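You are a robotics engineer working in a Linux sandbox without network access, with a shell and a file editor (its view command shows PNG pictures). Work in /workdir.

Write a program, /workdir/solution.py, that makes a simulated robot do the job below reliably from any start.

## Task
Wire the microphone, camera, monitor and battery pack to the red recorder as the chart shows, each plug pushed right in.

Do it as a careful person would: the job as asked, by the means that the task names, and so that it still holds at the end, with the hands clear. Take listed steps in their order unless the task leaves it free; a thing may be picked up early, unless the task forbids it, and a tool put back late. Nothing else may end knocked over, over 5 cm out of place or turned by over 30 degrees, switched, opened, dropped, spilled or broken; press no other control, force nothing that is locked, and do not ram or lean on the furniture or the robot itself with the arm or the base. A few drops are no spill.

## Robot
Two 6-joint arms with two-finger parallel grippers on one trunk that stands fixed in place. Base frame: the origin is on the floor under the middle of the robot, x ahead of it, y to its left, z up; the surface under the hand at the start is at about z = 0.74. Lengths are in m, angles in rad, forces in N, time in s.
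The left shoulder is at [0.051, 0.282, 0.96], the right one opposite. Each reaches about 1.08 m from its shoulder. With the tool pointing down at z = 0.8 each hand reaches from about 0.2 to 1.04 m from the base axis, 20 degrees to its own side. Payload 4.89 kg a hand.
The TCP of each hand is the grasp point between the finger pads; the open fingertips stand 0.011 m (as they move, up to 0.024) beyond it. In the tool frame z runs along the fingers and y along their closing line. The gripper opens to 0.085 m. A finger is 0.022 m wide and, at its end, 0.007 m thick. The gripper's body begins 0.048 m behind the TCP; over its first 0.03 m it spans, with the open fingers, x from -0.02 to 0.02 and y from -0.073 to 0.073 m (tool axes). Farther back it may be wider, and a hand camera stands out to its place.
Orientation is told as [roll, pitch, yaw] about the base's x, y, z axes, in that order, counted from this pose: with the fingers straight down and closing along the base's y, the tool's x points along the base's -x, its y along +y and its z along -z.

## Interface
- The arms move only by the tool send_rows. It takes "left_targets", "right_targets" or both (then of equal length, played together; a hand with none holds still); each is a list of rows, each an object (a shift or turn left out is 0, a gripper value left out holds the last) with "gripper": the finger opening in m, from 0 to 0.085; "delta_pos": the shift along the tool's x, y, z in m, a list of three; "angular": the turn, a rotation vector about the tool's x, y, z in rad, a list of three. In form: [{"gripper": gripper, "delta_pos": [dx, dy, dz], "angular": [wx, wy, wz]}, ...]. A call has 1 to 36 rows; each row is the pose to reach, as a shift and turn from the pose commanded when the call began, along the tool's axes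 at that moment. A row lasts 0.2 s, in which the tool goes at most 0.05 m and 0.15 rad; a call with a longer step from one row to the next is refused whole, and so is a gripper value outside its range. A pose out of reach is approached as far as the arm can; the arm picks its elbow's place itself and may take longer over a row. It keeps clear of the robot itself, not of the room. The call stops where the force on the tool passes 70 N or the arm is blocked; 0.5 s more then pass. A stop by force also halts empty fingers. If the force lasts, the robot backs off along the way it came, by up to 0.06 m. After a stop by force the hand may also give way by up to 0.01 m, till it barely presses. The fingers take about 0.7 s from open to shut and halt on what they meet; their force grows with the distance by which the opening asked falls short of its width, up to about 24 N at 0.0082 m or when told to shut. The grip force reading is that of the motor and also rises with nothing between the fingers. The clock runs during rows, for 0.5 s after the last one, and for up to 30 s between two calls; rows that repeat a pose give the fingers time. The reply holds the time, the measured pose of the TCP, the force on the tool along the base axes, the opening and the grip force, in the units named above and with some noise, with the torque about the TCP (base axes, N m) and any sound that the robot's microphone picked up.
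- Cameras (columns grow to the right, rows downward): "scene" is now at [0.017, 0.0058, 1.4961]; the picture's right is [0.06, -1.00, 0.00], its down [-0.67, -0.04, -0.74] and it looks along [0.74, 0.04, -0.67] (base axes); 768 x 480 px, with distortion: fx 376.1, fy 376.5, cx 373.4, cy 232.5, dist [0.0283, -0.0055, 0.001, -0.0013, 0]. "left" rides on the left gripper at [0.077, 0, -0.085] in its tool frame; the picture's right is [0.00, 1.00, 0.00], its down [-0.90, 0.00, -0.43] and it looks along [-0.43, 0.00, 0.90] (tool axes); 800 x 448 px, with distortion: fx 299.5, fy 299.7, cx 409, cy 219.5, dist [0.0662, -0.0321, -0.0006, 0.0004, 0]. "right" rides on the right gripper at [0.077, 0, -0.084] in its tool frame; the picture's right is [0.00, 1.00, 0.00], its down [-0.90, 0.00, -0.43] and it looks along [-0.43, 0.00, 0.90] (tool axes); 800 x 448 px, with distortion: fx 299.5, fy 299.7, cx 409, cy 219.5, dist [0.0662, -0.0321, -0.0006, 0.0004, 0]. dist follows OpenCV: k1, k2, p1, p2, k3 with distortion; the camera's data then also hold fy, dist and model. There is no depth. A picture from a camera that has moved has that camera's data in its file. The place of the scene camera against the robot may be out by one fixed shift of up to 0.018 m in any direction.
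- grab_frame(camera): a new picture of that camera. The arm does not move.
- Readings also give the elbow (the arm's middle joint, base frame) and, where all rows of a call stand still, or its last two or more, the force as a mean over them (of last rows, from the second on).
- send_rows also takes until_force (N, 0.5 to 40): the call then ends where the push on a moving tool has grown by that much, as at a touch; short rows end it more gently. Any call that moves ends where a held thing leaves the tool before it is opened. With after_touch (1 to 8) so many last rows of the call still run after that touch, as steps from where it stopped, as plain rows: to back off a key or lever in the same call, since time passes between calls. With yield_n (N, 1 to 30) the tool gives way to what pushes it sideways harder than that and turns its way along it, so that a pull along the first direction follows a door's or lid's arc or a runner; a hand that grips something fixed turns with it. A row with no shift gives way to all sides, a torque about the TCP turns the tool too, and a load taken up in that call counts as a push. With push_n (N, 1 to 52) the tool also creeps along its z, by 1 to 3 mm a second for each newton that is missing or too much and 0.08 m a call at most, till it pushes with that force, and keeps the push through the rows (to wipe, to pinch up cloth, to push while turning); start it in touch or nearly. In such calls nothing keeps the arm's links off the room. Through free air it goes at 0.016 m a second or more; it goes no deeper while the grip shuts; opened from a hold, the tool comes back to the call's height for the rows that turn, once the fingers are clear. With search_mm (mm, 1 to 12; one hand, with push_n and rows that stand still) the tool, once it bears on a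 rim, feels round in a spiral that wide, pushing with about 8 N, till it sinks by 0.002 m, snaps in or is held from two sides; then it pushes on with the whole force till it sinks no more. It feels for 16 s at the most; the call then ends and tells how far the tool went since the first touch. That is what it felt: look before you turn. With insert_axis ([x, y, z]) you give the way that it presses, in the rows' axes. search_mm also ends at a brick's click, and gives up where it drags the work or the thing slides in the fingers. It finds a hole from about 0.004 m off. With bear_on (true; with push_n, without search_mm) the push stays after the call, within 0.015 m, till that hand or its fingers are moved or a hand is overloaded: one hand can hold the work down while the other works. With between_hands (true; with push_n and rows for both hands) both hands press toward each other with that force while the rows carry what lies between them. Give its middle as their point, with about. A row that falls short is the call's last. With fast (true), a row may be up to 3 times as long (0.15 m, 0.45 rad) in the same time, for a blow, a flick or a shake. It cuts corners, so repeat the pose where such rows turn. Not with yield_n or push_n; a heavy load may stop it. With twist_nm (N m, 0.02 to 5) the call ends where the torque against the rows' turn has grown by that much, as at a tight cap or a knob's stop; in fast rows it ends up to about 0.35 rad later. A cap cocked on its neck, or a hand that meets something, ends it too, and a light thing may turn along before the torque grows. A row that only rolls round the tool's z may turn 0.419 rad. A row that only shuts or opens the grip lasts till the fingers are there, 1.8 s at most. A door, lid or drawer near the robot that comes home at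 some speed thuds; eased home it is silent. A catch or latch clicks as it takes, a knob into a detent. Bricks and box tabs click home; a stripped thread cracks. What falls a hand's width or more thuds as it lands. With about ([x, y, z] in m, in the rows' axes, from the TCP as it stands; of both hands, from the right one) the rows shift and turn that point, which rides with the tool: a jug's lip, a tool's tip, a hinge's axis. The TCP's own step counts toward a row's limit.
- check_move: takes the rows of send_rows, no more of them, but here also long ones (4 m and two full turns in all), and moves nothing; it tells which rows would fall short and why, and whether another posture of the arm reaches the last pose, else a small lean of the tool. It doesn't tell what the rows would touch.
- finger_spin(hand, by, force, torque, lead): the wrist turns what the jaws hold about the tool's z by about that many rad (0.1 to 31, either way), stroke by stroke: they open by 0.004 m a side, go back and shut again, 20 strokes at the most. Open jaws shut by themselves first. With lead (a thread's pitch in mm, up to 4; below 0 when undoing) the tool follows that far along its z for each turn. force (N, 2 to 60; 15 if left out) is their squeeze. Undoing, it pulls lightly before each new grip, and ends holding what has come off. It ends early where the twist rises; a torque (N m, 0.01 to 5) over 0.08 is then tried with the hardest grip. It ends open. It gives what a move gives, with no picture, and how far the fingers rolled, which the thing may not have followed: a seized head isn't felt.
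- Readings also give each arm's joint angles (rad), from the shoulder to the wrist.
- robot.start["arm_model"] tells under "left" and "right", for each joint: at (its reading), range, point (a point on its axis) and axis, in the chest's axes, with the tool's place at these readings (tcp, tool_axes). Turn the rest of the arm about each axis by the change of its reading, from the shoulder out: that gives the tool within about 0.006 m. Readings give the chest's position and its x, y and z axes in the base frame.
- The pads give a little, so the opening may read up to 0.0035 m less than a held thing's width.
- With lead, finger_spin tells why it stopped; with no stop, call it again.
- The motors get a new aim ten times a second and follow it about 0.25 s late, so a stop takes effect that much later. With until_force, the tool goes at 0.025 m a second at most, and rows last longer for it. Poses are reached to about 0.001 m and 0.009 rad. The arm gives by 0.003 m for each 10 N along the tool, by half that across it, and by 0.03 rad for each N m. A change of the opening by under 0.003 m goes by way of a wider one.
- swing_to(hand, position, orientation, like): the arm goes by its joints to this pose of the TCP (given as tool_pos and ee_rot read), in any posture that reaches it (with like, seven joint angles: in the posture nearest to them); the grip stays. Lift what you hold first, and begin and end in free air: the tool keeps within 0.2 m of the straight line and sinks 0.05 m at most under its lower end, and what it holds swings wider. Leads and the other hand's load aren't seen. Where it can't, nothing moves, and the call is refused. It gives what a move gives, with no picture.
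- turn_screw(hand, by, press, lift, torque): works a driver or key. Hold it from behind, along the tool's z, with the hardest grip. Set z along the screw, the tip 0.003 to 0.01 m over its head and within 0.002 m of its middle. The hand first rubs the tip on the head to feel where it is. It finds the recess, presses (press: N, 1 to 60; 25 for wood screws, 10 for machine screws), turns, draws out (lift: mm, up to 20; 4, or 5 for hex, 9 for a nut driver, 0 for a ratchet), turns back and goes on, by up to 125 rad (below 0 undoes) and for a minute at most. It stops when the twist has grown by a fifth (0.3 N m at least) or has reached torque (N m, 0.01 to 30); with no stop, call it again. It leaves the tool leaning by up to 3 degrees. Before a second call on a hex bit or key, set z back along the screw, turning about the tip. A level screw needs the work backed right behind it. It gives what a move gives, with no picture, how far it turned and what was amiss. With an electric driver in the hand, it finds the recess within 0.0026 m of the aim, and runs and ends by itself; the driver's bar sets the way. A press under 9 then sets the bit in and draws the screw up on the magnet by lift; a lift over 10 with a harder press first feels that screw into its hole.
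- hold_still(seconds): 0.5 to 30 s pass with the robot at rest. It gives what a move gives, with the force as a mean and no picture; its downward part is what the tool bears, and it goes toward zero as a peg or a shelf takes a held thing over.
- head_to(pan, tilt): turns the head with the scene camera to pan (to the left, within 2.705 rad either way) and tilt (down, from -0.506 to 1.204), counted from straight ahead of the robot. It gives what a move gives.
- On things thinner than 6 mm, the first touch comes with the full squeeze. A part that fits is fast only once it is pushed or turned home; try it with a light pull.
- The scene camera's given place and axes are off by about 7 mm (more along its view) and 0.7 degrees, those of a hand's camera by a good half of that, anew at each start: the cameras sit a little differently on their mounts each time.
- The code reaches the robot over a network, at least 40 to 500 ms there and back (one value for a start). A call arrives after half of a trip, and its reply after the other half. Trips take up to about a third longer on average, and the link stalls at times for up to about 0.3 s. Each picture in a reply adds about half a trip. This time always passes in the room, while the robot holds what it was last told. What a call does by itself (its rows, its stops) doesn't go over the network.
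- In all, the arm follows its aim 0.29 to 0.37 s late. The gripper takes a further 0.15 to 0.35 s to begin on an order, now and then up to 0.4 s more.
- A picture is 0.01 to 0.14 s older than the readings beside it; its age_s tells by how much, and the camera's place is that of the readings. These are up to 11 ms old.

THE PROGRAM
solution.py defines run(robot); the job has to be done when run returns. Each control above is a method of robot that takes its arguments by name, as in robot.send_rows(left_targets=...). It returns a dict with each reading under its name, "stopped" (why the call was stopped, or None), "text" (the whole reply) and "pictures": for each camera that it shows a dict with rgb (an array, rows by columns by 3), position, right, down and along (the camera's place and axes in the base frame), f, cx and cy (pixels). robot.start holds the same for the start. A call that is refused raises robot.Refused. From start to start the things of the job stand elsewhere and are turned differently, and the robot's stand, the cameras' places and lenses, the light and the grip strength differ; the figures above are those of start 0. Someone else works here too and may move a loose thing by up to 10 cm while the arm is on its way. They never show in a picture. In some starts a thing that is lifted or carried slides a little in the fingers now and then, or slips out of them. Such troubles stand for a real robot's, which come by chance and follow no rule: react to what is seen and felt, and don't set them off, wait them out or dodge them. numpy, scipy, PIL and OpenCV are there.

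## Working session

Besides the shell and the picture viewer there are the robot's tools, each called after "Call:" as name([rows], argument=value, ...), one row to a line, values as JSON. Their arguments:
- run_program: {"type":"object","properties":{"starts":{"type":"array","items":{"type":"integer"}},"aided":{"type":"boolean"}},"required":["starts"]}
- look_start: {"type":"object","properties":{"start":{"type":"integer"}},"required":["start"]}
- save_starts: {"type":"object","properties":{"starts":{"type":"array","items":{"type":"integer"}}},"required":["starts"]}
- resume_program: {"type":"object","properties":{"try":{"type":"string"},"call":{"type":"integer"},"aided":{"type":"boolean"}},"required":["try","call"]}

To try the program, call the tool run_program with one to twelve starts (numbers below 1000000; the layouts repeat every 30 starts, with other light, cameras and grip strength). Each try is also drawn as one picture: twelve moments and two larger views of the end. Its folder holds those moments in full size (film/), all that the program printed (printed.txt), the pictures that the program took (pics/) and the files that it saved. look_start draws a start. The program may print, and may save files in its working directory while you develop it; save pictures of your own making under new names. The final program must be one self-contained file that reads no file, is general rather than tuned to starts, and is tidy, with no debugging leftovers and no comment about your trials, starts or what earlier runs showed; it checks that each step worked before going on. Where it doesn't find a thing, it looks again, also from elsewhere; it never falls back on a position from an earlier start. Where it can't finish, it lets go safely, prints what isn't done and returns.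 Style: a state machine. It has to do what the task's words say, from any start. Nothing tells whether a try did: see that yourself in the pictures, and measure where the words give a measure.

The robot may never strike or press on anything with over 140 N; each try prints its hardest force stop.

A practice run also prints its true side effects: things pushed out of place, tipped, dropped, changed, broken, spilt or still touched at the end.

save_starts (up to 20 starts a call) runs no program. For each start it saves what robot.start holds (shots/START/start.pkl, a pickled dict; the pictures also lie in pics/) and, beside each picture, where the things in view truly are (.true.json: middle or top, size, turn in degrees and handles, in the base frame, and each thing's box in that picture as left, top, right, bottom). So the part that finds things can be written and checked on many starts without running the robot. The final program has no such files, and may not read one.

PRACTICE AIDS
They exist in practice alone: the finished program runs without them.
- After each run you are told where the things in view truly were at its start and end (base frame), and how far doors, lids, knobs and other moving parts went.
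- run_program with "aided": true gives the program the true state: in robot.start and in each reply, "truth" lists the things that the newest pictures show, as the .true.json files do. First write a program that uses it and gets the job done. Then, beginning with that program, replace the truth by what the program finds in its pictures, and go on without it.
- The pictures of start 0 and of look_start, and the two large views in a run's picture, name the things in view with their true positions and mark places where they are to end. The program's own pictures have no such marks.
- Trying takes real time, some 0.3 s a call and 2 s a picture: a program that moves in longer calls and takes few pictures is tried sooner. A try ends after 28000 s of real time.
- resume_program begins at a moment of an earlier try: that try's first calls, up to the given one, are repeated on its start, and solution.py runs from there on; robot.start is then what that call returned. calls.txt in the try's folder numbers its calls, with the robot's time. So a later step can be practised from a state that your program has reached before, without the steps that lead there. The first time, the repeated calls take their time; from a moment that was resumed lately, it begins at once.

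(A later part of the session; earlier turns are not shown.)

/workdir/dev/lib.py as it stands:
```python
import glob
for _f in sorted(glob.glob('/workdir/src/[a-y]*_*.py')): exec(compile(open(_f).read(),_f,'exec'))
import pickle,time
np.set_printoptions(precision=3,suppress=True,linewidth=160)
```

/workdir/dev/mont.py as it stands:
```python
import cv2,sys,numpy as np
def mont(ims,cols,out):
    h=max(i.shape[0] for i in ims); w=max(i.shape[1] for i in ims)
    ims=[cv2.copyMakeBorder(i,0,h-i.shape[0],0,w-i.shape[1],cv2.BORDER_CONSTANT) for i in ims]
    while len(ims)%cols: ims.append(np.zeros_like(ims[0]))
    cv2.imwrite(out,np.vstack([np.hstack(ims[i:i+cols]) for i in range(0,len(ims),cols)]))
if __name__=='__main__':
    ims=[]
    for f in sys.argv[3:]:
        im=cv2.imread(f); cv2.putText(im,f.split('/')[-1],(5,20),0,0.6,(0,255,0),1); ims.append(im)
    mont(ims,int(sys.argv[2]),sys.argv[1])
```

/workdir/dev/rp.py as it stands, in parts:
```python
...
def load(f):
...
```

```bash
cd /workdir && cat > dev/ct.py <<'E'
import pickle,glob,re,sys
exec(open('dev/lib.py').read()); exec(open('dev/rp.py').read())
seen={}
for f in sorted(glob.glob('runs/02[3-9]_start*/001_survey.pkl')):
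    s=int(re.search(r'start(\d+)',f).group(1))
    if s%30 in seen: continue
    P=pickle.load(open(f,'rb'))['pics']
    for p in P:
        for t in p[3] or []:
            if 'chart' in t['name']: seen.setdefault(s%30,{})['c']={k:v for k,v in t.items() if k not in('box','name')}
            if t['name']=='red lead': seen.setdefault(s%30,{})['r']=(t['centre'],t['top_z'])
for k in sorted(seen): print(k,seen[k])
E
python3 dev/ct.py; ls runs | cut -c1-3 | uniq -c | tr '\n' ' '
```

```text
0 {'r': ([0.925, -0.005, 0.743], 0.746), 'c': {'centre': [1.04, -0.007, 0.873], 'size': [0.42, 0.193, 0.265], 'yaw': -92.0, 'tilt': 0, 'foot_top_z': [0.74, 1.005]}}
1 {'r': ([0.925, -0.005, 0.743], 0.746)}
2 {'r': ([0.969, -0.114, 0.745], 0.747), 'c': {'centre': [1.046, -0.114, 0.873], 'size': [0.42, 0.193, 0.265], 'yaw': -90.0, 'tilt': 0, 'foot_top_z': [0.74, 1.005]}}
3 {'r': ([0.933, -0.024, 0.743], 0.746), 'c': {'centre': [1.044, -0.11, 0.873], 'size': [0.42, 0.193, 0.265], 'yaw': -90.0, 'tilt': 0, 'foot_top_z': [0.74, 1.005]}}
4 {'r': ([0.989, -0.014, 0.743], 0.746)}
5 {'r': ([0.925, -0.005, 0.743], 0.746), 'c': {'centre': [1.036, -0.008, 0.873], 'size': [0.42, 0.193, 0.265], 'yaw': -90.0, 'tilt': 0, 'foot_top_z': [0.74, 1.005]}}
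6 {'r': ([0.951, -0.103, 0.746], 0.749), 'c': {'centre': [1.04, -0.106, 0.873], 'size': [0.42, 0.193, 0.265], 'yaw': -89.0, 'tilt': 0, 'foot_top_z': [0.74, 1.005]}}
7 {'r': ([0.992, -0.026, 0.744], 0.747)}
8 {'r': ([0.981, -0.112, 0.743], 0.746)}
9 {'r': ([0.959, -0.006, 0.746], 0.747)}
10 {'r': ([0.925, -0.005, 0.743], 0.746)}
11 {'r': ([1.068, -0.08, 0.745], 0.746)}
12 {'r': ([0.949, 0.091, 0.744], 0.75)}
13 {'r': ([1.046, -0.013, 0.744], 0.747)}
14 {'r': ([0.943, -0.115, 0.744], 0.749), 'c': {'centre': [1.045, -0.115, 0.873], 'size': [0.42, 0.193, 0.265], 'yaw': -90.0, 'tilt': 0, 'foot_top_z': [0.74, 1.005]}}
16 {'r': ([0.958, -0.021, 0.745], 0.748)}
17 {'r': ([1.017, -0.058, 0.746], 0.747)}
18 {'r': ([0.921, -0.011, 0.743], 0.746)}
19 {'r': ([0.958, -0.067, 0.745], 0.748), 'c': {'centre': [1.045, -0.066, 0.873], 'size': [0.42, 0.193, 0.265], 'yaw': -90.0, 'tilt': 0, 'foot_top_z': [0.74, 1.005]}}
21 {'r': ([0.964, -0.017, 0.746], 0.749)}
23 {'r': ([0.991, -0.054, 0.744], 0.75)}
24 {'r': ([1.003, -0.102, 0.745], 0.747), 'c': {'centre': [1.095, -0.1, 0.873], 'size': [0.42, 0.193, 0.265], 'yaw': -90.0, 'tilt': 0, 'foot_top_z': [0.74, 1.005]}}
25 {'r': ([0.987, -0.176, 0.745], 0.749)}
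26 {'r': ([1.05, -0.01, 0.744], 0.747)}
27 {'r': ([0.951, -0.01, 0.744], 0.747), 'c': {'centre': [1.046, -0.015, 0.873], 'size': [0.42, 0.193, 0.265], 'yaw': -90.0, 'tilt': 0, 'foot_top_z': [0.74, 1.005]}}
29 {'r': ([0.954, -0.083, 0.744], 0.748), 'c': {'centre': [1.047, -0.037, 0.873], 'size': [0.42, 0.193, 0.265], 'yaw': -90.0, 'tilt': 0, 'foot_top_z': [0.74, 1.005]}}
      1 002       1 004       1 005       6 006       1 007       1 008       1 009       1 010      12 011       9 012       9 013       6 014       5 015       6 016       6 017       3 018       6 019       6 020       1 021       1 022       1 023       1 024      12 025      12 026      12 027      12 028      12 029 
```

```bash
cd /workdir && for r in 013 014 015 016 017 018 019 020 021 022 023 024; do d=$(ls -d runs/${r}_* | head -1); echo "== $r: $(ls -d runs/${r}_* | sed 's/.*start//' | tr '\n' ' ')"; grep -n -i -E '""".*(chart|caught|snag|peel|pull|length).*"""' $d/solution.py | grep -v -E "middle of the chart|Calibrate|Boxes by" | cut -c1-170; done; ls dev
```

```text
== 013: 51 52 53 54 55 56 57 58 59 
== 014: 12 16 17 19 23 27 
276:    """Axes on the chart's face, at its foot: x to the right, y up the slope, z outward."""
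== 015: 0 29 4 6 8 
276:    """Axes on the chart's face, at its foot: x to the right, y up the slope, z outward."""
== 016: 17 19 29 6 8 9 
276:    """Axes on the chart's face, at its foot: x to the right, y up the slope, z outward."""
== 017: 11 13 17 19 2 9 
276:    """Axes on the chart's face, at its foot: x to the right, y up the slope, z outward."""
== 018: 17 2 9 
276:    """Axes on the chart's face, at its foot: x to the right, y up the slope, z outward."""
== 019: 11 16 17 2 23 9 
276:    """Axes on the chart's face, at its foot: x to the right, y up the slope, z outward."""
== 020: 0 1 20 22 3 5 
288:    """Axes on the chart's face, at its foot: x to the right, y up the slope, z outward."""
826:    """Points on the outlines of plugs as seen from an eye, outward directions, and lengths."""
1444:        """Feel the plug into its socket, push it home and try it with a light pull."""
1463:        """Pull lightly at the held plug; if it holds, push it again."""
== 021: 3 
288:    """Axes on the chart's face, at its foot: x to the right, y up the slope, z outward."""
826:    """Points on the outlines of plugs as seen from an eye, outward directions, and lengths."""
1444:        """Feel the plug into its socket, push it home and try it with a light pull."""
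1463:        """Pull lightly at the held plug; if it holds, push it again."""
== 022: 0 
288:    """Axes on the chart's face, at its foot: x to the right, y up the slope, z outward."""
826:    """Points on the outlines of plugs as seen from an eye, outward directions, and lengths."""
1444:        """Feel the plug into its socket, push it home and try it with a light pull."""
1463:        """Pull lightly at the held plug; if it holds, push it again."""
== 023: 3 
288:    """Axes on the chart's face, at its foot: x to the right, y up the slope, z outward."""
826:    """Points on the outlines of plugs as seen from an eye, outward directions, and lengths."""
1444:        """Feel the plug into its socket, push it home and try it with a light pull."""
1463:        """Pull lightly at the held plug; if it holds, push it again."""
== 024: 0 
288:    """Axes on the chart's face, at its foot: x to the right, y up the slope, z outward."""
826:    """Points on the outlines of plugs as seen from an eye, outward directions, and lengths."""
1444:        """Feel the plug into its socket, push it home and try it with a light pull."""
1463:        """Pull lightly at the held plug; if it holds, push it again."""
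am.py
base.py
bench.py
blk.py
bres.py
c1.py
c2.py
c3.py
c4.py
c5.py
cal.py
chart0.py
chart1.py
cl.py
cp.py
ct.py
cv.py
d1.py
d2.py
d3.py
d3s.py
d4.py
data.py
dbg.py
dbg_old.py
ed.py
ex.py
f1.py
fa.py
fake.py
fl.py
fp.py
gw.py
h1.py
h2.py
h3.py
h4.py
h5.py
hl.py
ih.py
ins.py
kin0.py
lg.sh
lib.py
lk.py
mk.sh
mkall.py
mkcal.py
mkscene.py
mktruth.py
mkx.sh
mont.py
mv.py
o3.py
ortho.py
ortho2.py
p1.py
pf.py
pl.py
pl2.py
pl3.py
pl4.py
prof.py
pv.py
rp.py
rv.py
seat.py
show.sh
show2.py
sm.sh
sm2.sh
sn.py
sn2.py
sn3.py
sn4.py
src_old
st.sh
sv.py
t1.py
t2.py
t3.py
t4.py
t5.py
t6.py
t7.py
tab.py
tab.txt
tk.py
tv.py
tv0.py
v1.py
v2.py
v3.py
v4.py
v5.py
vis.py
wc.py
why.py
wt.py
wt2.py
wv.py
x1.py
x2.py
x3.py
x4.py
x5.py
x6.py
x7.py
xbase.py
```

```bash
cd /workdir && cat src/b_arm.py src/c_route.py
```

```text
# ---------------------------------------------------------- the arms as solids

FINGERS_DOWN = np.diag([-1.0, 1.0, -1.0])
ARM_BASE = np.array([0.06, 0.42, 0.96])
UPPER_ARM, FOREARM, WRIST_OFFSET, WRIST_LINK, HAND_LENGTH = 0.425, 0.392, 0.134, 0.1, 0.242
FINGERTIP = 0.0235
ROLL_LIMIT = 2.88


def mirror(hand):
    return np.array([1.0, SIDE[hand], 1.0])


def tilted(hand, p, about_x, about_y, about_z):
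    """A tool pose given in degrees for the left hand, mirrored for the right."""
    R = Rotation.from_euler("zxy", [about_z, about_x, about_y], degrees=True).as_matrix()
    m = mirror(hand)
    return Pose(np.asarray(p) * m, R @ FINGERS_DOWN * np.outer(m, m))


class Posture:
    """The arm's links for a stack of tool places and tool directions."""

    def __init__(self, hand, p, z):
        self.m = mirror(hand)
        z = z * self.m
        wrist = p * self.m - HAND_LENGTH * z - ARM_BASE
        radius = np.maximum(np.hypot(wrist[:, 0], wrist[:, 1]), 0.2)
        swing = yaw_of(wrist) + np.arcsin(WRIST_OFFSET / radius)
        self.out = np.column_stack([np.cos(swing), np.sin(swing), 0 * swing])
        self.across = np.cross(UP, self.out)
        self.z, self.wrist = z, wrist
        self.neutral_x = unit(np.cross(self.across, z))
        self.link = wrist + WRIST_LINK * self.neutral_x
        x, height = np.sum(self.link * self.out, 1), self.link[:, 2]
        self.span = np.hypot(x, height)
        cos_bend = (self.span ** 2 - UPPER_ARM ** 2 - FOREARM ** 2) / (2 * UPPER_ARM * FOREARM)
        bend = np.arccos(np.clip(cos_bend, -1, 1))
        lift = np.arctan2(x, height) - np.arctan2(FOREARM * np.sin(bend),
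                                                  UPPER_ARM + FOREARM * np.cos(bend))
        self.elbow = UPPER_ARM * (np.sin(lift)[:, None] * self.out + np.cos(lift)[:, None] * UP)
        # Room, in m, left to the stretched and folded elbow and to the straight wrist.
        self.room = np.minimum.reduce([UPPER_ARM + FOREARM - 0.004 - self.span, self.span - 0.25,
                                       0.2 * (0.92 - np.abs(np.sum(z * self.across, 1)))])

    def roll_of(self, R):
        x = R[..., 0] * self.m
        return np.arctan2(np.sum(x * np.cross(self.z, self.neutral_x), 1),
                          np.sum(x * self.neutral_x, 1))

    def axes_at(self, roll):
        x = (np.cos(roll)[:, None] * self.neutral_x
             + np.sin(roll)[:, None] * np.cross(self.z, self.neutral_x))
        return frame(self.z * self.m, x * self.m)

    def balls(self):
        """Centres and radii of balls that cover the links up to the wrist."""
        across, link = self.across, self.link
        fore_end = link + 0.127 * across
        balls = [(t * self.elbow - 0.138 * across, 0.065) for t in (0.7, 1.0)]
        balls += [(self.elbow, 0.07)]
        balls += [(self.elbow + t * (fore_end - self.elbow), 0.05) for t in np.linspace(0.2, 1, 7)]
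        balls += [(link + t * across, 0.046) for t in (0.15, 0.065, 0.0)]
        balls += [(link + t * across - 0.025 * UP, 0.05) for t in (0.127, 0.065)]
        balls += [(link + t * self.neutral_x, 0.045) for t in (0.025, -0.05)]
        centres = np.stack([centre for centre, _ in balls], 1)
        return (centres + ARM_BASE) * self.m, np.array([radius for _, radius in balls])


def hand_balls(opening):
    """Balls (x, y, z, radius) that cover the gripper, in tool axes."""
    half = opening / 2
    finger = [(x, half + y, z, r) for x in (-0.006, 0.006)
              for y, z, r in ((0.003, 0.019, 0.005), (0.005, 0.008, 0.007), (0.006, -0.004, 0.007))]
    finger += [(0, 0.6 * half + 0.018, -0.022, 0.016), (0, 0.4 * half + 0.030, -0.046, 0.019),
               (0, 0.048, -0.070, 0.020)]
    body = [(0, 0, -0.062, 0.026), (0, 0, -0.09, 0.038), (-0.036, 0, -0.102, 0.022)]
    body += [(0, 0, z, 0.043) for z in np.linspace(-0.125, -0.275, 5)]
    camera = [(0.082, 0, -0.100, 0.021), (0.056, 0, -0.114, 0.014)]
    return np.array(finger + [(x, -y, z, r) for x, y, z, r in finger] + body + camera)


def finger_balls(opening):
    return hand_balls(opening)[np.r_[0:6, 9:15]]


def body_balls(opening):
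    return np.delete(hand_balls(opening), np.r_[0:6, 9:15], 0)


def plug_balls(kind):
    """Balls that cover a plug, in its axes: z toward the tip, y across its width."""
    side = (kind.width - THICK) / 2
    balls = [(0, y, z, 0.0068) for y in {-side, side} for z in (-0.009, 0, 0.009)]
    return np.array(balls + [(0, 0, BODY / 2 + kind.tip - 0.003, 0.003), (0, 0, -0.021, 0.004)])


def placed(pose, balls):
    return np.column_stack([pose.points(balls[:, :3]), balls[:, 3]])


def arm_balls(hand, poses, tool):
    """Centres and radii of the balls on tool and arm, and the room left to the joints."""
    posture = Posture(hand, poses.p, poses.R[..., 2])
    centres, radii = posture.balls()
    room = np.minimum(posture.room, 0.1 * (ROLL_LIMIT - np.abs(posture.roll_of(poses.R))))
    return (np.concatenate([poses.points(tool[:, :3]), centres], 1),
            np.concatenate([tool[:, 3], radii]), room)


def arm_at(hand, pose, tool):
    centres, radii, _ = arm_balls(hand, stack([pose]), tool)
    return np.column_stack([centres[0], radii])


# ------------------------------------------------------- obstacles and routes

ROW_SHIFT, ROW_TURN = 0.045, 0.14


def box(pose, low, high):
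    low, high = np.array(low, float), np.array(high, float)
    return Pose(pose.points([(low + high) / 2])[0], pose.R), (high - low) / 2


def box_distance(solid, points):
    pose, half = solid
    beyond = np.abs(pose.local(points)) - half
    x, y, z = np.moveaxis(beyond, -1, 0)
    return np.sqrt(np.maximum(beyond, 0) ** 2 @ np.ones(3)) + np.minimum(np.maximum(np.maximum(x, y), z), 0)


def device_boxes(name, pose):
    return [box(pose, (u0, v0, 0), (u1, v1, top)) for u0, u1, v0, v1, top in SOLIDS[name]]


def chart_panel(chart):
    """Axes on the chart's face, at its foot: x to the right, y up the slope, z outward."""
    return chart @ Pose(np.zeros(3), turn(AHEAD, np.pi / 2 - CHART_LEAN))


def chart_boxes(chart):
    half = CHART_WIDTH / 2
    return [box(chart_panel(chart), (-half, 0, -0.06), (half, CHART_SLOPE, 0)),
            box(chart, (-half, 0.11, 0), (half, CHART_DEPTH, 0.19))]


class Obstacles:
    """The table, hard boxes and balls, and places on cables, which give way."""

    def __init__(self, boxes, balls=(), cables=()):
        self.boxes, self.balls = boxes, np.reshape(balls, (-1, 4))
        self.ball_tree = cKDTree(self.balls[:, :3])
        self.cable_tree = cKDTree(np.reshape(cables, (-1, 3)))

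    def clearance(self, centres, radii, table=True):
        """Least distance of each set of balls to anything hard."""
        gap, nearest = self.ball_tree.query(centres, distance_upper_bound=0.22)
        gap -= np.append(self.balls[:, 3], 0)[nearest]
        for solid in self.boxes:
            gap = np.minimum(gap, box_distance(solid, centres))
        if table:
            gap = np.minimum(gap, centres[..., 2] - TABLE)
        return (gap - radii).min(-1)

    def cable_clearance(self, centres, radii):
        gap, _ = self.cable_tree.query(centres, eps=0.05, distance_upper_bound=0.09)
        return (gap - radii).min(-1)


def nearness(gap, scale):
    """A cost that is 1 at a touch and grows e-fold for each scale nearer."""
    return np.exp(np.minimum(-gap / scale, 10))


def pressing(gap, scale):
    """A cost that fades before a touch and grows by 1 for each scale beyond it."""
    return np.logaddexp(0, -gap / scale)


def to_coordinates(hand, pose):
    """Place, lean from the vertical and wrist roll: straight lines in these suit the arm."""
    one = stack([pose])
    z = pose.R[:, 2]
    lean = z[:2] * np.arccos(np.clip(-z[2], -1, 1)) / max(np.hypot(*z[:2]), 1e-9)
    return np.r_[pose.p, lean, Posture(hand, one.p, one.R[..., 2]).roll_of(one.R)]


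def leaning_direction(leans):
    """Directions that lean from straight down by some angles ahead and to the left."""
    size = np.linalg.norm(leans, axis=1)
    return np.column_stack([leans * np.sinc(size / np.pi)[:, None], -np.cos(size)])


def from_coordinates(hand, c):
    return Pose(c[:, :3], Posture(hand, c[:, :3], leaning_direction(c[:, 3:5])).axes_at(c[:, 5]))


def along_corners(corners, steps):
    t = np.linspace(0, 1, steps, endpoint=False)[:, None]
    legs = corners[..., :-1, None, :] + t * np.diff(corners, axis=-2)[..., None, :]
    return np.concatenate([legs.reshape(*corners.shape[:-2], -1, 6), corners[..., -1:, :]], -2)


def rows_between(poses):
    """The share of a row that each step of a path takes."""
    return np.maximum(np.linalg.norm(np.diff(poses.p, axis=-2), axis=-1) / ROW_SHIFT,
                      angle_between(poses.R[..., 1:, :, :], poses.R[..., :-1, :, :]) / ROW_TURN)


def find_route(hand, start, goal, tool, obstacles, rng, tether=None):
    """A dense path of tool poses that is short and keeps well clear, or None.

    A tether (place, length) keeps the fingertips within a cable's length of a place.
    """
    a, b = to_coordinates(hand, start), to_coordinates(hand, goal)
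    centres, radii, room = arm_balls(hand, stack([start, goal]), tool)
    least_gap = min(0.004, obstacles.clearance(centres, radii).min() - 0.001)
    least_room = min(0, room[0] - 0.001)

    def judge(vias, steps):
        ends = np.broadcast_to(a, (len(vias), 1, 6)), np.broadcast_to(b, (len(vias), 1, 6))
        c = along_corners(np.concatenate([ends[0], vias, ends[1]], 1), steps)
        poses = from_coordinates(hand, c.reshape(-1, 6))
        centres, radii, room = arm_balls(hand, poses, tool)
        gap = obstacles.clearance(centres, radii)
        barred = (gap < least_gap) | (room < least_room)
        pain = 40 * nearness(gap, 0.008) + 30 * nearness(room, 0.002) + 200 * barred
        pain += 30 * pressing(obstacles.cable_clearance(centres, radii), 0.01)
        if tether:
            tips = poses.p + FINGERTIP * poses.R[..., 2]
            pain += 3000 * np.maximum(distance(tips, tether[0]) - tether[1], 0)
        shape = c.shape[:2]
        poses = Pose(poses.p.reshape(*shape, 3), poses.R.reshape(*shape, 3, 3))
        pain = pain.reshape(shape)
        cost = np.sum(rows_between(poses) * (1 + np.maximum(pain[:, 1:], pain[:, :-1])), 1)
        return cost, barred.reshape(shape).any(1), poses

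    def ways_out(end, pose, other):
        back, rise, share = rng.uniform(0, (0.14, 0.2, 0.4), (70, 3)).T[..., None] * (
            rng.random((3, 70, 1)) < 0.7)
        return end + np.r_[UP, 0, 0, 0] * rise - np.r_[pose.R[:, 2], 0, 0, 0] * back + share * (other - end)

    spread = np.array([0.04, 0.04, 0.04, 0.2, 0.2, 0.2]) + 0.1 * np.abs(b - a)
    for _ in range(3):
        vias = np.stack([ways_out(a, start, b), ways_out(b, goal, a)], 1)
        for size in (1, 0.8, 0.5, 0.3):
            best = vias[np.argsort(judge(vias, 11)[0])[:6]]
            steps = size * spread * rng.standard_normal((36, 2, 6)) * (rng.random((36, 2, 6)) < 0.5)
            vias = np.concatenate([best, np.tile(best, (6, 1, 1)) + steps])
        cost, barred, paths = judge(vias[np.argsort(judge(vias, 11)[0])[:4]], 60)
        if not barred.all():
            return paths[np.argmin(np.where(barred, np.inf, cost))]
    return None


def straight_path(*corners):
    """A dense path through poses, straight from each to the next."""
    t = np.linspace(0, 1, 41)
    legs = []
    for a, b in zip(corners, corners[1:]):
        rotation = Rotation.from_matrix(a.R.T @ b.R).as_rotvec()
        legs.append(Pose(a.p + t[:, None] * (b.p - a.p), a.R @ turn(rotation, t)))
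    return stack(legs)
```

```bash
cd /workdir && for f in dev/x[1-7].py; do echo "=== $f"; head -c 1800 $f; done | cut -c1-220; cat dev/mkx.sh
```

```text
=== dev/x1.py
PLAN={16:('left',-0.10,[(0.80,0.16,0.87),(0.70,0.02,0.87),(0.52,-0.08,0.87)]),
      27:('right',0.10,[(0.90,-0.28,0.80),(0.72,-0.22,0.87),(0.54,-0.10,0.87)]),
      12:('right',0.10,[(0.80,-0.10,0.86),(0.66,0.0,0.87),(0.52,0.10,0.87)]),
      17:('left',-0.05,[(1.0,0.26,0.78),(0.88,0.24,0.93),(0.62,0.34,0.95)]),
      19:('left',-0.10,[(0.90,0.19,0.80),(0.72,0.08,0.87),(0.52,-0.08,0.87)]),
      23:('right',0.05,[(0.92,-0.31,0.80),(0.76,-0.22,0.87),(0.56,-0.05,0.87)])}
def run(robot):
    A=XA(robot); s=layout_of(robot); t=TRUTH[s]; h,yh,way=PLAN[s]; o=OTHER[h]
    dev,ch,room,table,chart=true_boxes(t); kind=LEADS['red']
    A.follow({k:straight_path(A.pose(k),tilted(k,[0.58,0.36,1.03],0,0,0)) for k in HANDS},0.0)
    plug=true_plug(t,'red'+h[0].upper())
    G,g,op=xgrasps(plug,kind,range(50,131,10),range(-20,21,10),(-15,-10,-5,0,5,10,15))
    c,r,rm=arm_balls(h,G,hand_balls(op)); gap=Obstacles(dev+ch+room).clearance(c,r)
    cost=np.abs(g[:,0]-90)/20+np.abs(g[:,1])/5+np.abs(g[:,2])/3+100*(rm<0.006)+100*(gap<0.002)+3*np.exp(-gap/0.01)
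    k=np.argmin(cost); G=G[k]; print(s,'grasp',g[k],gap[k].round(3),rm[k].round(3))
    obs=lambda k:Obstacles(dev+ch+room+[table],A.other(k))
    pre=G.shifted(-0.03*G.R[:,2]); A.go(h,pre,hand_balls(op),obs(h),op)
    A.line_exactly(h,G.shifted(-0.006*G.R[:,2])); A.line(h,G,until_force=4); print('w',A.grip(h,0))
    pt=chart_panel(chart).points([[-(yh-chart.p[1]),0.06,0]])[0]
    z=unit([np.sin(0.55),0,-np.cos(0.55)]); R=frame(z,-SIDE[o]*LEFT); hold=Pose(pt-FINGERTIP*z,R)
    A.go(o,hold.shifted(-0.025*z),hand_balls(0),obs(o),0.0)
    print('press',A.line(o,hold.shifted(0.015*z),until_force=12),A.pose(o).p-hold.p,A.rest(o))
    A.snap('scene','s0'); A.snap(o,'o0'); f0=A.rest(h); n=0
    Rv=frame(-UP,G.R[:,0]+G.R[:,2]*0)
    for j,w in en=== dev/x2.py
PLAN={6:('blueR',[(0,0,0.015),(0.10,0.03,0.015),(0.17,0.12,0.03),(0.17,0.2,0.12)]),
      8:('blueR',[(0,0,0.015),(0.10,0.03,0.015),(0.13,0.10,0.03),(0.10,0.2,0.14)]),
      29:('blueR',[(0,0,0.03),(0,0.05,0.12),(0,0.15,0.2)]),
      4:('whiteR',[(0,0,0.03),(0,0.05,0.12),(0,0.15,0.2)]),
      0:('blueR',[(0,0,0.03),(0,0.05,0.12),(0,0.15,0.2)])}
def run(robot):
    A=XA(robot); s=layout_of(robot); t=TRUTH[s]; name,way=PLAN[s]; h='right'; o=OTHER[h]
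    dev,ch,room,table,chart=true_boxes(t); kind=LEADS[name[:-1]]
    A.follow({k:straight_path(A.pose(k),tilted(k,[0.58,0.36,1.03],0,0,0)) for k in HANDS},0.0)
    plug=true_plug(t,name)
    G,g,op=xgrasps(plug,kind,range(50,131,10),range(-20,21,10),(-15,-10,-5,0,5,10,15))
    c,r,rm=arm_balls(h,G,hand_balls(op)); gap=Obstacles(dev+ch+room).clearance(c,r)
    cost=np.abs(g[:,0]-90)/20+np.abs(g[:,1])/5+np.abs(g[:,2])/3+100*(rm<0.006)+100*(gap<0.002)+3*np.exp(-gap/0.01)
    k=np.argmin(cost); G=G[k]; print(s,'grasp',g[k],gap[k].round(3),rm[k].round(3))
    obs=lambda k:Obstacles(dev+ch+room+[table],A.other(k))
    pre=G.shifted(-0.03*G.R[:,2]); A.go(h,pre,hand_balls(op),obs(h),op)
    A.line_exactly(h,G.shifted(-0.006*G.R[:,2])); A.line(h,G,until_force=4); print('w',A.grip(h,0))
    A.snap('scene','s0'); f0=A.rest(h)
    for j,w in enumerate(way):
        p0=A.pose(h); w=G.p+w; m=int(np.ceil(np.linalg.norm(w-p0.p)/0.035)); path=straight_path(p0,Pose(w,G.R))
        for i in range(1,m+1):
            st=A.line(h,path[int(40*i/m)],until_force=15)
            print(j,A.pose(h).p-G.p,'F',(A.force(h)-f0).round(1),round(A.opening(h),4),st and st[:30])
        r=A.snap('scene',f's{j+1}'); print([(x['centre'],x['yaw'],x['tilt']) for x in r.get('truth',[]) if x['name'] in('recorder','battery pack')])
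=== dev/x3.py
PLAN={6:[('blueR','recorder',[(0.69,-0.315,0.765),(0.80,-0.28,0.77),(0.86,-0.20,0.80),(0.87,-0.05,0.88),(0.85,0.08,0.97)])],
      29:[('blueR','recorder',[(0.735,-0.17,0.765),(0.83,-0.17,0.77),(0.89,-0.08,0.80),(0.88,0.05,0.88),(0.83,0.15,0.98)])],
      8:[('blueR','battery',[(0.83,-0.385,0.765),(0.91,-0.37,0.78),(0.95,-0.28,0.81),(0.93,-0.15,0.9)])],
      17:[('redL','short',0),('redR','long',0)],19:[('redL','short',0),('redR','long',0)],9:[('redR','short',0),('redL','long',0)]}
def reachable(h,tip,R):
    base=ARM_BASE*mirror(h); d=unit((np.asarray(tip)-base)*[1,1,0])
    Rs=turn(np.cross(d,UP),np.radians(np.arange(0,60,3.)))@R; P=Pose(tip-FINGERTIP*Rs[...,2],Rs)
    return P[np.argmax(Posture(h,P.p,Rs[...,2]).room>0.012)]
def run(robot):
    A=XA(robot); s=layout_of(robot); t=TRUTH[s]
    dev,ch,room,table,chart=true_boxes(t)
    for ph,(name,what,way) in enumerate(PLAN[s]):
        h='right' if name[-1]=='R' else 'left'; o=OTHER[h]; kind=LEADS[name[:-1]]; sg=SIDE[h]
        obs=lambda k:Obstacles(dev+ch+room+[table],A.other(k))
        if ph==0: A.follow({k:straight_path(A.pose(k),tilted(k,[0.58,0.36,1.03],0,0,0)) for k in HANDS},0.0)
        plug=true_plug(t,name)
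        if ph:
            c=[x for x in A.snap('scene','mid')['truth'] if x['name']=='red plug' and sg*(x['centre'][1]-chart.p[1])>0]; print('other plug',[(x['centre'],x['yaw']) for x in c])
            if c: plug=true_plug({name:(*c[0]['centre'],(c[0]['yaw']+90)%180-90)},name)
        G,g,op=xgrasps(plug,kind,range(50,131,10),range(-20,21,10),(-20,-15,-10,-5,0,5,10,15,20))
        c,r,rm=arm_balls(h,G,hand_balls(op)); gap=Obstacles(dev+ch+room).clearance(c,r)
        cost=np.abs(g[:,0]-90)/20+np.abs(g[:,1])/5+np.abs(g[:,2])/3+100*(rm<0.006)+100*(gap<0.002)+3*np.exp(-gap/0.01)
        k=np.argmin(cost=== dev/x4.py
BOTH={6,9,11,17,19,21,23,24,26}
INSIDE={2:'right',12:'left',13:'right',14:'right',16:'right',25:'right',27:'right',29:'right'}
def reachable(h,tip,R,least=0):
    base=ARM_BASE*mirror(h); d=unit((np.asarray(tip)-base)*[1,1,0])
    Rs=turn(np.cross(d,UP),np.radians(np.arange(least,66,3.)))@R; P=Pose(tip-FINGERTIP*Rs[...,2],Rs)
    return P[np.argmax(np.minimum(Posture(h,P.p,Rs[...,2]).room,0.012))]
def run(robot):
    A=XA(robot); s=layout_of(robot); t=TRUTH[s]; kind=LEADS['red']
    dev,ch,room,table,chart=true_boxes(t); x0,y0=chart.p[:2]
    obs=lambda k:Obstacles(dev+ch+room+[table],A.other(k))
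    A.follow({k:straight_path(A.pose(k),tilted(k,[0.58,0.36,1.03],0,0,0)) for k in HANDS},0.0)
    def reds(n):
        r=A.snap('scene',n); print(n,[(np.round((np.array(x['centre'])-[x0,y0,.74])*1000).tolist()) for x in r['truth'] if x['name']=='red plug'])
    def take(h):
        plug=true_plug(t,'red'+h[0].upper())
        G,g,op=xgrasps(plug,kind,range(60,121,10),range(-20,21,10),range(-30,31,5))
        c,r,rm=arm_balls(h,G,hand_balls(op)); gap=Obstacles(dev+ch+room).clearance(c,r)
        cost=np.abs(g[:,0]-90)/20+np.abs(g[:,1])/5+np.abs(g[:,2])/3+100*(rm<0.006)+100*(gap<0.002)+3*np.exp(-gap/0.01)+g[:,3]
        k=np.argmin(cost); G=G[k]
        pre=G.shifted(-0.03*G.R[:,2]); A.go(h,pre,hand_balls(op),obs(h),op)
        A.line_exactly(h,G.shifted(-0.006*G.R[:,2])); A.line(h,G,until_force=4)
        if g[k,2]: A.grip(h,kind.width+0.004); A.line(h,G.shifted(-0.006*UP),until_force=3)
        print(s,h,'grasp',g[k],gap[k].round(3),rm[k].round(3),'w',A.grip(h,0))
        A.line(h,A.pose(h).shifted(0.005*UP))
        return frame(-UP,G.R[:,0])
    tip=lambda h:A.pose(h).p+FINGERTIP*A.pose(h).R[:,2]
    def pull(h,goal,step=0.04):
        p0=A.pose(h); m=int(np.ceil(np.linalg.n=== dev/x5.py
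def run(robot):
    A=XA(robot); s=layout_of(robot); t=TRUTH[s]
    dev,ch,room,table,chart=true_boxes(t); x0,y0=chart.p[:2]
    obs=lambda k:Obstacles(dev+ch+room+[table],A.other(k))
    A.follow({k:straight_path(A.pose(k),tilted(k,[0.58,0.36,1.03],0,0,0)) for k in HANDS},0.0)
    a,b='right','left'
    pt=chart_panel(chart).points([[0.03,0.05,0]])[0]; z=unit([np.sin(0.8),0.15,-np.cos(0.8)])
    hold=Pose(pt-FINGERTIP*z,frame(z,-LEFT))
    A.go(a,hold.shifted(-0.04*z),hand_balls(0),obs(a),0.0)
    A.line(a,hold.shifted(0.02*AHEAD),until_force=8); print('touch',A.pose(a).p-hold.p,A.force(a))
    z=unit([0.6,-0.35,-0.6]); look=Pose(np.array([x0-0.07,y0+0.15,0.81]),frame(z,-UP)@turn(UP,0.0))
    best=None
    for zz in ([0.6,-0.3,-0.6],[0.5,-0.3,-0.7],[0.4,-0.3,-0.8]):
      for dz in (0.80,0.82,0.84,0.86):
        P=Pose(np.array([x0-0.04,y0+0.12,dz]),frame(unit(zz),-UP)); c,r,rm=arm_balls(b,stack([P]),hand_balls(0.085)); g=obs(b).clearance(c,r)[0]
        if g>0.012 and rm[0]>0.005 and (best is None or P.points([[0.077,0,-0.085]])[0,2]<best[0]): best=(P.points([[0.077,0,-0.085]])[0,2],P)
    print('cam z',best[0]); A.go(b,best[1],hand_balls(0.085),obs(b),0.085); A.snap(b,'a0')
    R=A.pose(a).R; ax=(R.T@AHEAD).tolist()
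    A.send({a:[{}]*5},push_n=16,insert_axis=ax); print('press',A.pose(a).p-hold.p,A.force(a))
    for i in range(2):
        A.send({a:[{'delta_pos':(R.T@UP*0.002*(k+1)).tolist()} for k in range(6)]+[{'delta_pos':(R.T@UP*0.012).tolist()}]*2},push_n=16,insert_axis=ax,bear_on=True); print('up',A.pose(a).p-hold.p,A.force(a))
        A.snap(b,f'a{i+1}')
    A.snap('scene','s')
=== dev/x6.py
BOTH={6,9,11,17,19,21,23,24,26}
INSIDE={2:'right',12:'left',13:'right',14:'right',16:'right',25:'right',27:'right',29:'right'}
def reachable(h,tip,R,least=0):
    base=ARM_BASE*mirror(h); d=unit((np.asarray(tip)-base)*[1,1,0])
    Rs=turn(np.cross(d,UP),np.radians(np.arange(least,66,3.)))@R; P=Pose(tip-FINGERTIP*Rs[...,2],Rs)
    return P[np.argmax(np.minimum(Posture(h,P.p,Rs[...,2]).room,0.012))]
def low(P,z):
    return P.shifted(UP*(TABLE+z+0.002+0.011*abs(P.R[2,0])+0.0135*abs(P.R[2,1])-(P.p+FINGERTIP*P.R[:,2])[2]))
LE=np.radians(np.array(list(itertools.product(range(-48,49,6),range(-48,49,6),range(-90,91,15))),float))
def orient(h,tip,R,obstacles,last,z):
    Rs=Rotation.from_rotvec(LE*[1,1,0]).as_matrix()@turn(UP,LE[:,2])@R
    tips=np.tile([*tip,0.],(len(Rs),1)); tips[:,2]=TABLE+z+0.002+0.011*np.abs(Rs[:,2,0])+0.0135*np.abs(Rs[:,2,1])
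    P=Pose(tips-FINGERTIP*Rs[...,2],Rs); c,r,rm=arm_balls(h,P,np.delete(hand_balls(0.013),FINGER_BALLS,0)); gap=obstacles.clearance(c,r)
    cost=3*np.hypot(LE[:,0],LE[:,1])+np.abs(LE[:,2])+0.5*angle_between(Rs,last.R)+np.exp(np.minimum(-(gap-0.008)/0.006,8))+np.exp(np.minimum(-(rm-0.004)/0.002,8))
    k=np.argmin(cost)
    if gap[k]<0.005 or rm[k]<0.003: print('tight',tip,gap[k],rm[k])
    return P[k]
def run(robot):
    A=XA(robot); s=layout_of(robot); t=TRUTH[s]; kind=LEADS['red']
    dev,ch,room,table,chart=true_boxes(t); x0,y0=chart.p[:2]
    obs=lambda k:Obstacles(dev+ch+room+[table],A.other(k))
    A.follow({k:straight_path(A.pose(k),tilted(k,[0.58,0.36,1.03],0,0,0)) for k in HANDS},0.0)
    def reds(n):
        r=A.snap('scene',n); print(n,[(np.round((np.array(x['centre'])-[x0,y0,.74])*1000).tolist()) for x in r['truth'] if x['name']=='red plug'])
    def take(h,pitch=90):
        plug=true_plug(t,'red'+h[0].upper())
        === dev/x7.py
MODE='rock'
def run(robot):
    A=Arms(robot); h=min(HANDS,key=lambda h:A.pose(h).p[2]); P=A.pose(h); down=(P.R.T@-UP).tolist()
    print('z',P.R[:,2].round(2),'y',P.R[:,1].round(2),[k for k in robot.start if 'left' not in k and 'right' not in k])
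    def say(n):
        r=A.reading; Q=A.pose(h); g=robot.grab_frame(camera=h); t=min([t for t in g['truth'] if 'plug' in t['name']],key=lambda t:np.linalg.norm(t['centre']-Q.p))
        c=Q.p+FINGERTIP*Q.R[:,2]-0.02*UP; F=A.force(h); T=np.array(r[h+'_ft_torque'])+np.cross(Q.p-c,F)
        print(n,(1000*(Q.p-P.p)).round(1),F.round(1),'T',T.round(2),round(A.opening(h),4),r.get('heard'),g.get('heard'),str(r['stopped'])[:30],t['centre'],t['tilt'],t['yaw']); return 'snap' in str(r.get('heard'))
    say('start')
    if MODE=='regrip':
        w=A.opening(h); A.grip(h,w+0.006); say('open'); A.grip(h,0); say('shut')
    A.send({h:[{}]*6},push_n=18,insert_axis=down)
    if say('push18'): return
    Q=A.pose(h); pivot=Q.p+FINGERTIP*Q.R[:,2]-0.02*UP
    for a in (0.08,0.16,0,-0.08,-0.16,0):
        R=turn(Q.R[:,1],a); now=A.pose(h); dz=(now.p+FINGERTIP*now.R[:,2]-0.02*UP-pivot)[2]
        W=Pose(pivot+R@(Q.p-pivot)+dz*UP,R@Q.R); path=straight_path(now,W)[np.array([10,20,30,40,40,40])]
        A.send({h:A.rows_to(h,path,None)},push_n=18,insert_axis=(now.R.T@-UP).tolist())
        if say(f'rock{a}'): return
#!/bin/bash
cd /workdir; (cat src/[a-y]*_*.py; python3 -c "import pickle;print('TRUTH =',pickle.load(open('data/truth.pkl','rb')))"; cat dev/xbase.py dev/$1.py) > solution.py; python3 -c "import solution"
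```

```bash
cd /workdir && tail -n +22 dev/x3.py | cut -c1-260; for d in runs/016_start{17,19,9} runs/018_*; do echo "== $d"; cut -c1-130 $d/printed.txt | head -45; done
```

```text
        cost=np.abs(g[:,0]-90)/20+np.abs(g[:,1])/5+np.abs(g[:,2])/3+100*(rm<0.006)+100*(gap<0.002)+3*np.exp(-gap/0.01)
        k=np.argmin(cost); G=G[k]; print(s,'grasp',g[k],gap[k].round(3),rm[k].round(3))
        pre=G.shifted(-0.03*G.R[:,2]); A.go(h,pre,hand_balls(op),obs(h),op)
        A.line_exactly(h,G.shifted(-0.006*G.R[:,2])); A.line(h,G,until_force=4)
        if g[k,2]: A.grip(h,kind.width+0.004); A.line(h,G.shifted(-0.004*UP),until_force=3)
        print('w',A.grip(h,0))
        if isinstance(way,list): pt=np.array([*t[what][:2],TABLE+FACE[what]]); z=-UP; axis=-UP
        else:
            pt=chart_panel(chart).points([[sg*0.05,0.05,0]])[0]; z=unit([np.sin(0.45),0,-np.cos(0.45)]); axis=z; x0,y0=chart.p[:2]
            if what=='short': way=[plug.p+[-0.02,0,0.012],(x0-0.05,y0+sg*0.235,0.765),(x0-0.085,y0+sg*0.19,0.775)]
            else: way=[plug.p+[-0.02,0,0.012],(x0-0.06,y0+sg*0.24,0.77),(x0-0.20,y0+sg*0.15,0.85),(x0-0.42,y0-sg*0.05,0.92),(x0-0.47,y0-sg*0.12,0.94)]
        hold=reachable(o,pt,frame(z,-SIDE[o]*LEFT if z[0] else AHEAD*-1))
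        A.go(o,hold.shifted(-0.025*axis),hand_balls(0),obs(o),0.0)
        A.line(o,hold.shifted(0.012*axis),until_force=5)
        A.send({o:[{}]*4},push_n=22,insert_axis=(hold.R.T@axis).tolist()); print('press',A.pose(o).p-hold.p,A.force(o),A.rest(o))
        Rv=frame(-UP,G.R[:,0]); f0=None; n=0
        for j,w in enumerate(way):
            p0=A.pose(h); goal=reachable(h,np.array(w),Rv if j>1 else G.R); m=int(np.ceil(np.linalg.norm(goal.p-p0.p)/0.06)); path=straight_path(p0,goal)
            for i in range(1,m+1):
                st=A.line(h,path[int(40*i/m)],until_force=25)
                print(j,A.pose(h).p,'F',A.force(h).round(),'hold',A.force(o).round(),round(A.opening(h),4),'STOP' if st else '')
                n+=bool(st)
                if n>=3 or A.opening(h)<0.005: break
            if n>=3 or A.opening(h)<0.005: break
        r=A.snap('scene',f's{ph}'); A.snap(o,f'o{ph}')
        if what=='short':
            A.line(h,reachable(h,np.array([x0-0.025,y0+sg*0.27,0.765]),G.R)); A.line(h,A.pose(h).shifted(-0.03*UP),until_force=3); A.grip(h,0.027)
            A.line(h,A.pose(h).shifted(-0.05*A.pose(h).R[:,2])); A.line(o,A.pose(o).shifted(-0.05*axis))
            for k in (o,h): A.go(k,tilted(k,[0.58,0.36,1.03],0,0,0),hand_balls(0.03),obs(k),0.0)
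== runs/016_start17
17 grasp [ 90.   0. -15.   1.] 0.038 0.009
w 0.0136
press [ 0.005 -0.001 -0.004] [-14.45  -2.96  11.64] [-22.35  -4.93  17.42]
0 [0.987 0.198 0.779] F [ 5. -5. -3.] hold [-23.  -5.  17.] 0.0136 
1 [0.941 0.172 0.789] F [10. -5. -4.] hold [-27.   2.  17.] 0.0132 
2 [0.909 0.126 0.8  ] F [ 8. -1. -3.] hold [-25.   4.  18.] 0.0132 
other plug [([1.131, -0.292, 0.746], 37.0)]
17 grasp [110. -20.  20.   0.] 0.002 -0.094
NO ROUTE right [ 1.118 -0.312  0.799]
Traceback (most recent call last):
  File "solution.py", line 527, in run
    pre=G.shifted(-0.03*G.R[:,2]); A.go(h,pre,hand_balls(op),obs(h),op)
                                   ~~~~^^^^^^^^^^^^^^^^^^^^^^^^^^^^^^^^
  File "solution.py", line 499, in go
    if path is None: print('NO ROUTE',h,goal.p); raise Trouble('no route')
                                                 ^^^^^^^^^^^^^^^^^^^^^^^^^
<run_path>.Trouble: no route
== runs/016_start19
19 grasp [90.  0. -5.  1.] 0.012 0.01
w 0.0132
press [ 0.004 -0.001 -0.003] [-6.57 -1.02  8.01] [-12.23  -2.01  13.67]
0 [0.944 0.19  0.78 ] F [ 9. -5. -4.] hold [-15.  -1.  14.] 0.0126 
1 [0.893 0.173 0.792] F [ 1.  0. -0.] hold [-27.   1.   5.] 0.0132 
2 [0.863 0.125 0.797] F [ 0.  1. -0.] hold [-26.   0.   6.] 0.0129 
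other plug [([1.05, -0.285, 0.765], -22.0)]
19 grasp [130.   0.   5.   0.] -0.003 0.008
w 0.0
press [ 0.002 -0.001 -0.005] [-14.82   5.28  10.65] [-19.73   6.85  14.78]
0 [ 1.023 -0.297  0.794] F [ 0. -1.  1.] hold [-20.   6.  14.] 0.0 
== runs/016_start9
9 grasp [90.  0.  5.  1.] 0.022 0.018
w 0.013
press [ 0.007 -0.001 -0.012] [-3.28  0.13  4.8 ] [-6.76 -0.14  9.2 ]
0 [ 0.952 -0.262  0.781] F [ 3.  6. -3.] hold [-7.  0.  9.] 0.013 
1 [ 0.917 -0.254  0.786] F [ 3. -1. -1.] hold [-13.   1.  10.] 0.013 
1 [ 0.886 -0.241  0.787] F [11. -1. -6.] hold [-32.   7.  16.] 0.013 
2 [ 0.849 -0.194  0.8  ] F [ 0. -0.  0.] hold [-4.  0.  6.] 0.013 
other plug [([0.968, 0.223, 0.747], -4.0)]
9 grasp [100.   0.  -5.   0.] 0.003 0.021
w 0.0132
press [ 0.008  0.001 -0.016] [-12.56  -2.44  10.54] [-19.35  -4.2   16.47]
0 [0.951 0.225 0.777] F [ 20.  -3. -13.] hold [-42.  -9.  26.] 0.0132 
1 [0.937 0.228 0.779] F [ 5. -0. -4.] hold [-9. -1.  2.] 0.0132 STOP
1 [0.912 0.231 0.787] F [ 6. -0. -1.] hold [-3. -1.  3.] 0.0132 STOP
2 [0.879 0.218 0.804] F [ 3. -3.  1.] hold [-6. -2.  3.] 0.0132 STOP
== runs/018_start17
touch [ 0.011 -0.     0.007] [-1.7  0.1  2.7]
cam z 0.7992742552441721
press [ 0.01  -0.001  0.006] [-13.8   -2.38   2.39]
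up [ 0.014 -0.001  0.018] [-12.52  -1.48   2.73]
up [ 0.019 -0.001  0.03 ] [-11.31  -1.04   1.99]
== runs/018_start2
touch [ 0.011 -0.002  0.009] [-1.9 -0.5  3.5]
cam z 0.8160274154713312
press [ 0.011 -0.002  0.008] [-12.94  -2.34   2.47]
up [ 0.015 -0.002  0.02 ] [-13.13  -0.82   2.74]
up [ 0.02  -0.002  0.032] [-12.29  -0.47   2.93]
== runs/018_start9
touch [ 0.017 -0.     0.003] [-0.9  0.   0.4]
cam z 0.8160274154713312
press [ 0.018 -0.     0.004] [-13.74  -2.27   2.06]
up [ 0.022 -0.     0.016] [-13.71  -1.53   2.71]
up [0.026 0.    0.027] [-11.95  -1.07   2.37]
```

```bash
cd /workdir && ls runs/018_start17 runs/018_start17/pics runs/018_start2/pics; python3 - <<'E'
import cv2,glob,numpy as np
ims=[]
for s in (17,2,9):
    fs=sorted(glob.glob(f'runs/018_start{s}/pics/*left.png'))
    print(fs)
    ims.append(np.hstack([cv2.imread(f) for f in (fs[-3],fs[-1])]))
cv2.imwrite('view/a.png',np.vstack(ims))
E
```

```text
runs/018_start17:
a0.pkl
a1.pkl
a2.pkl
calls.txt
film.png
printed.txt
s.pkl
solution.py
[]ls: cannot access 'runs/018_start17/pics': No such file or directory
ls: cannot access 'runs/018_start2/pics': No such file or directory
Traceback (most recent call last):
  File "<stdin>", line 6, in <module>
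IndexError: list index out of range
```

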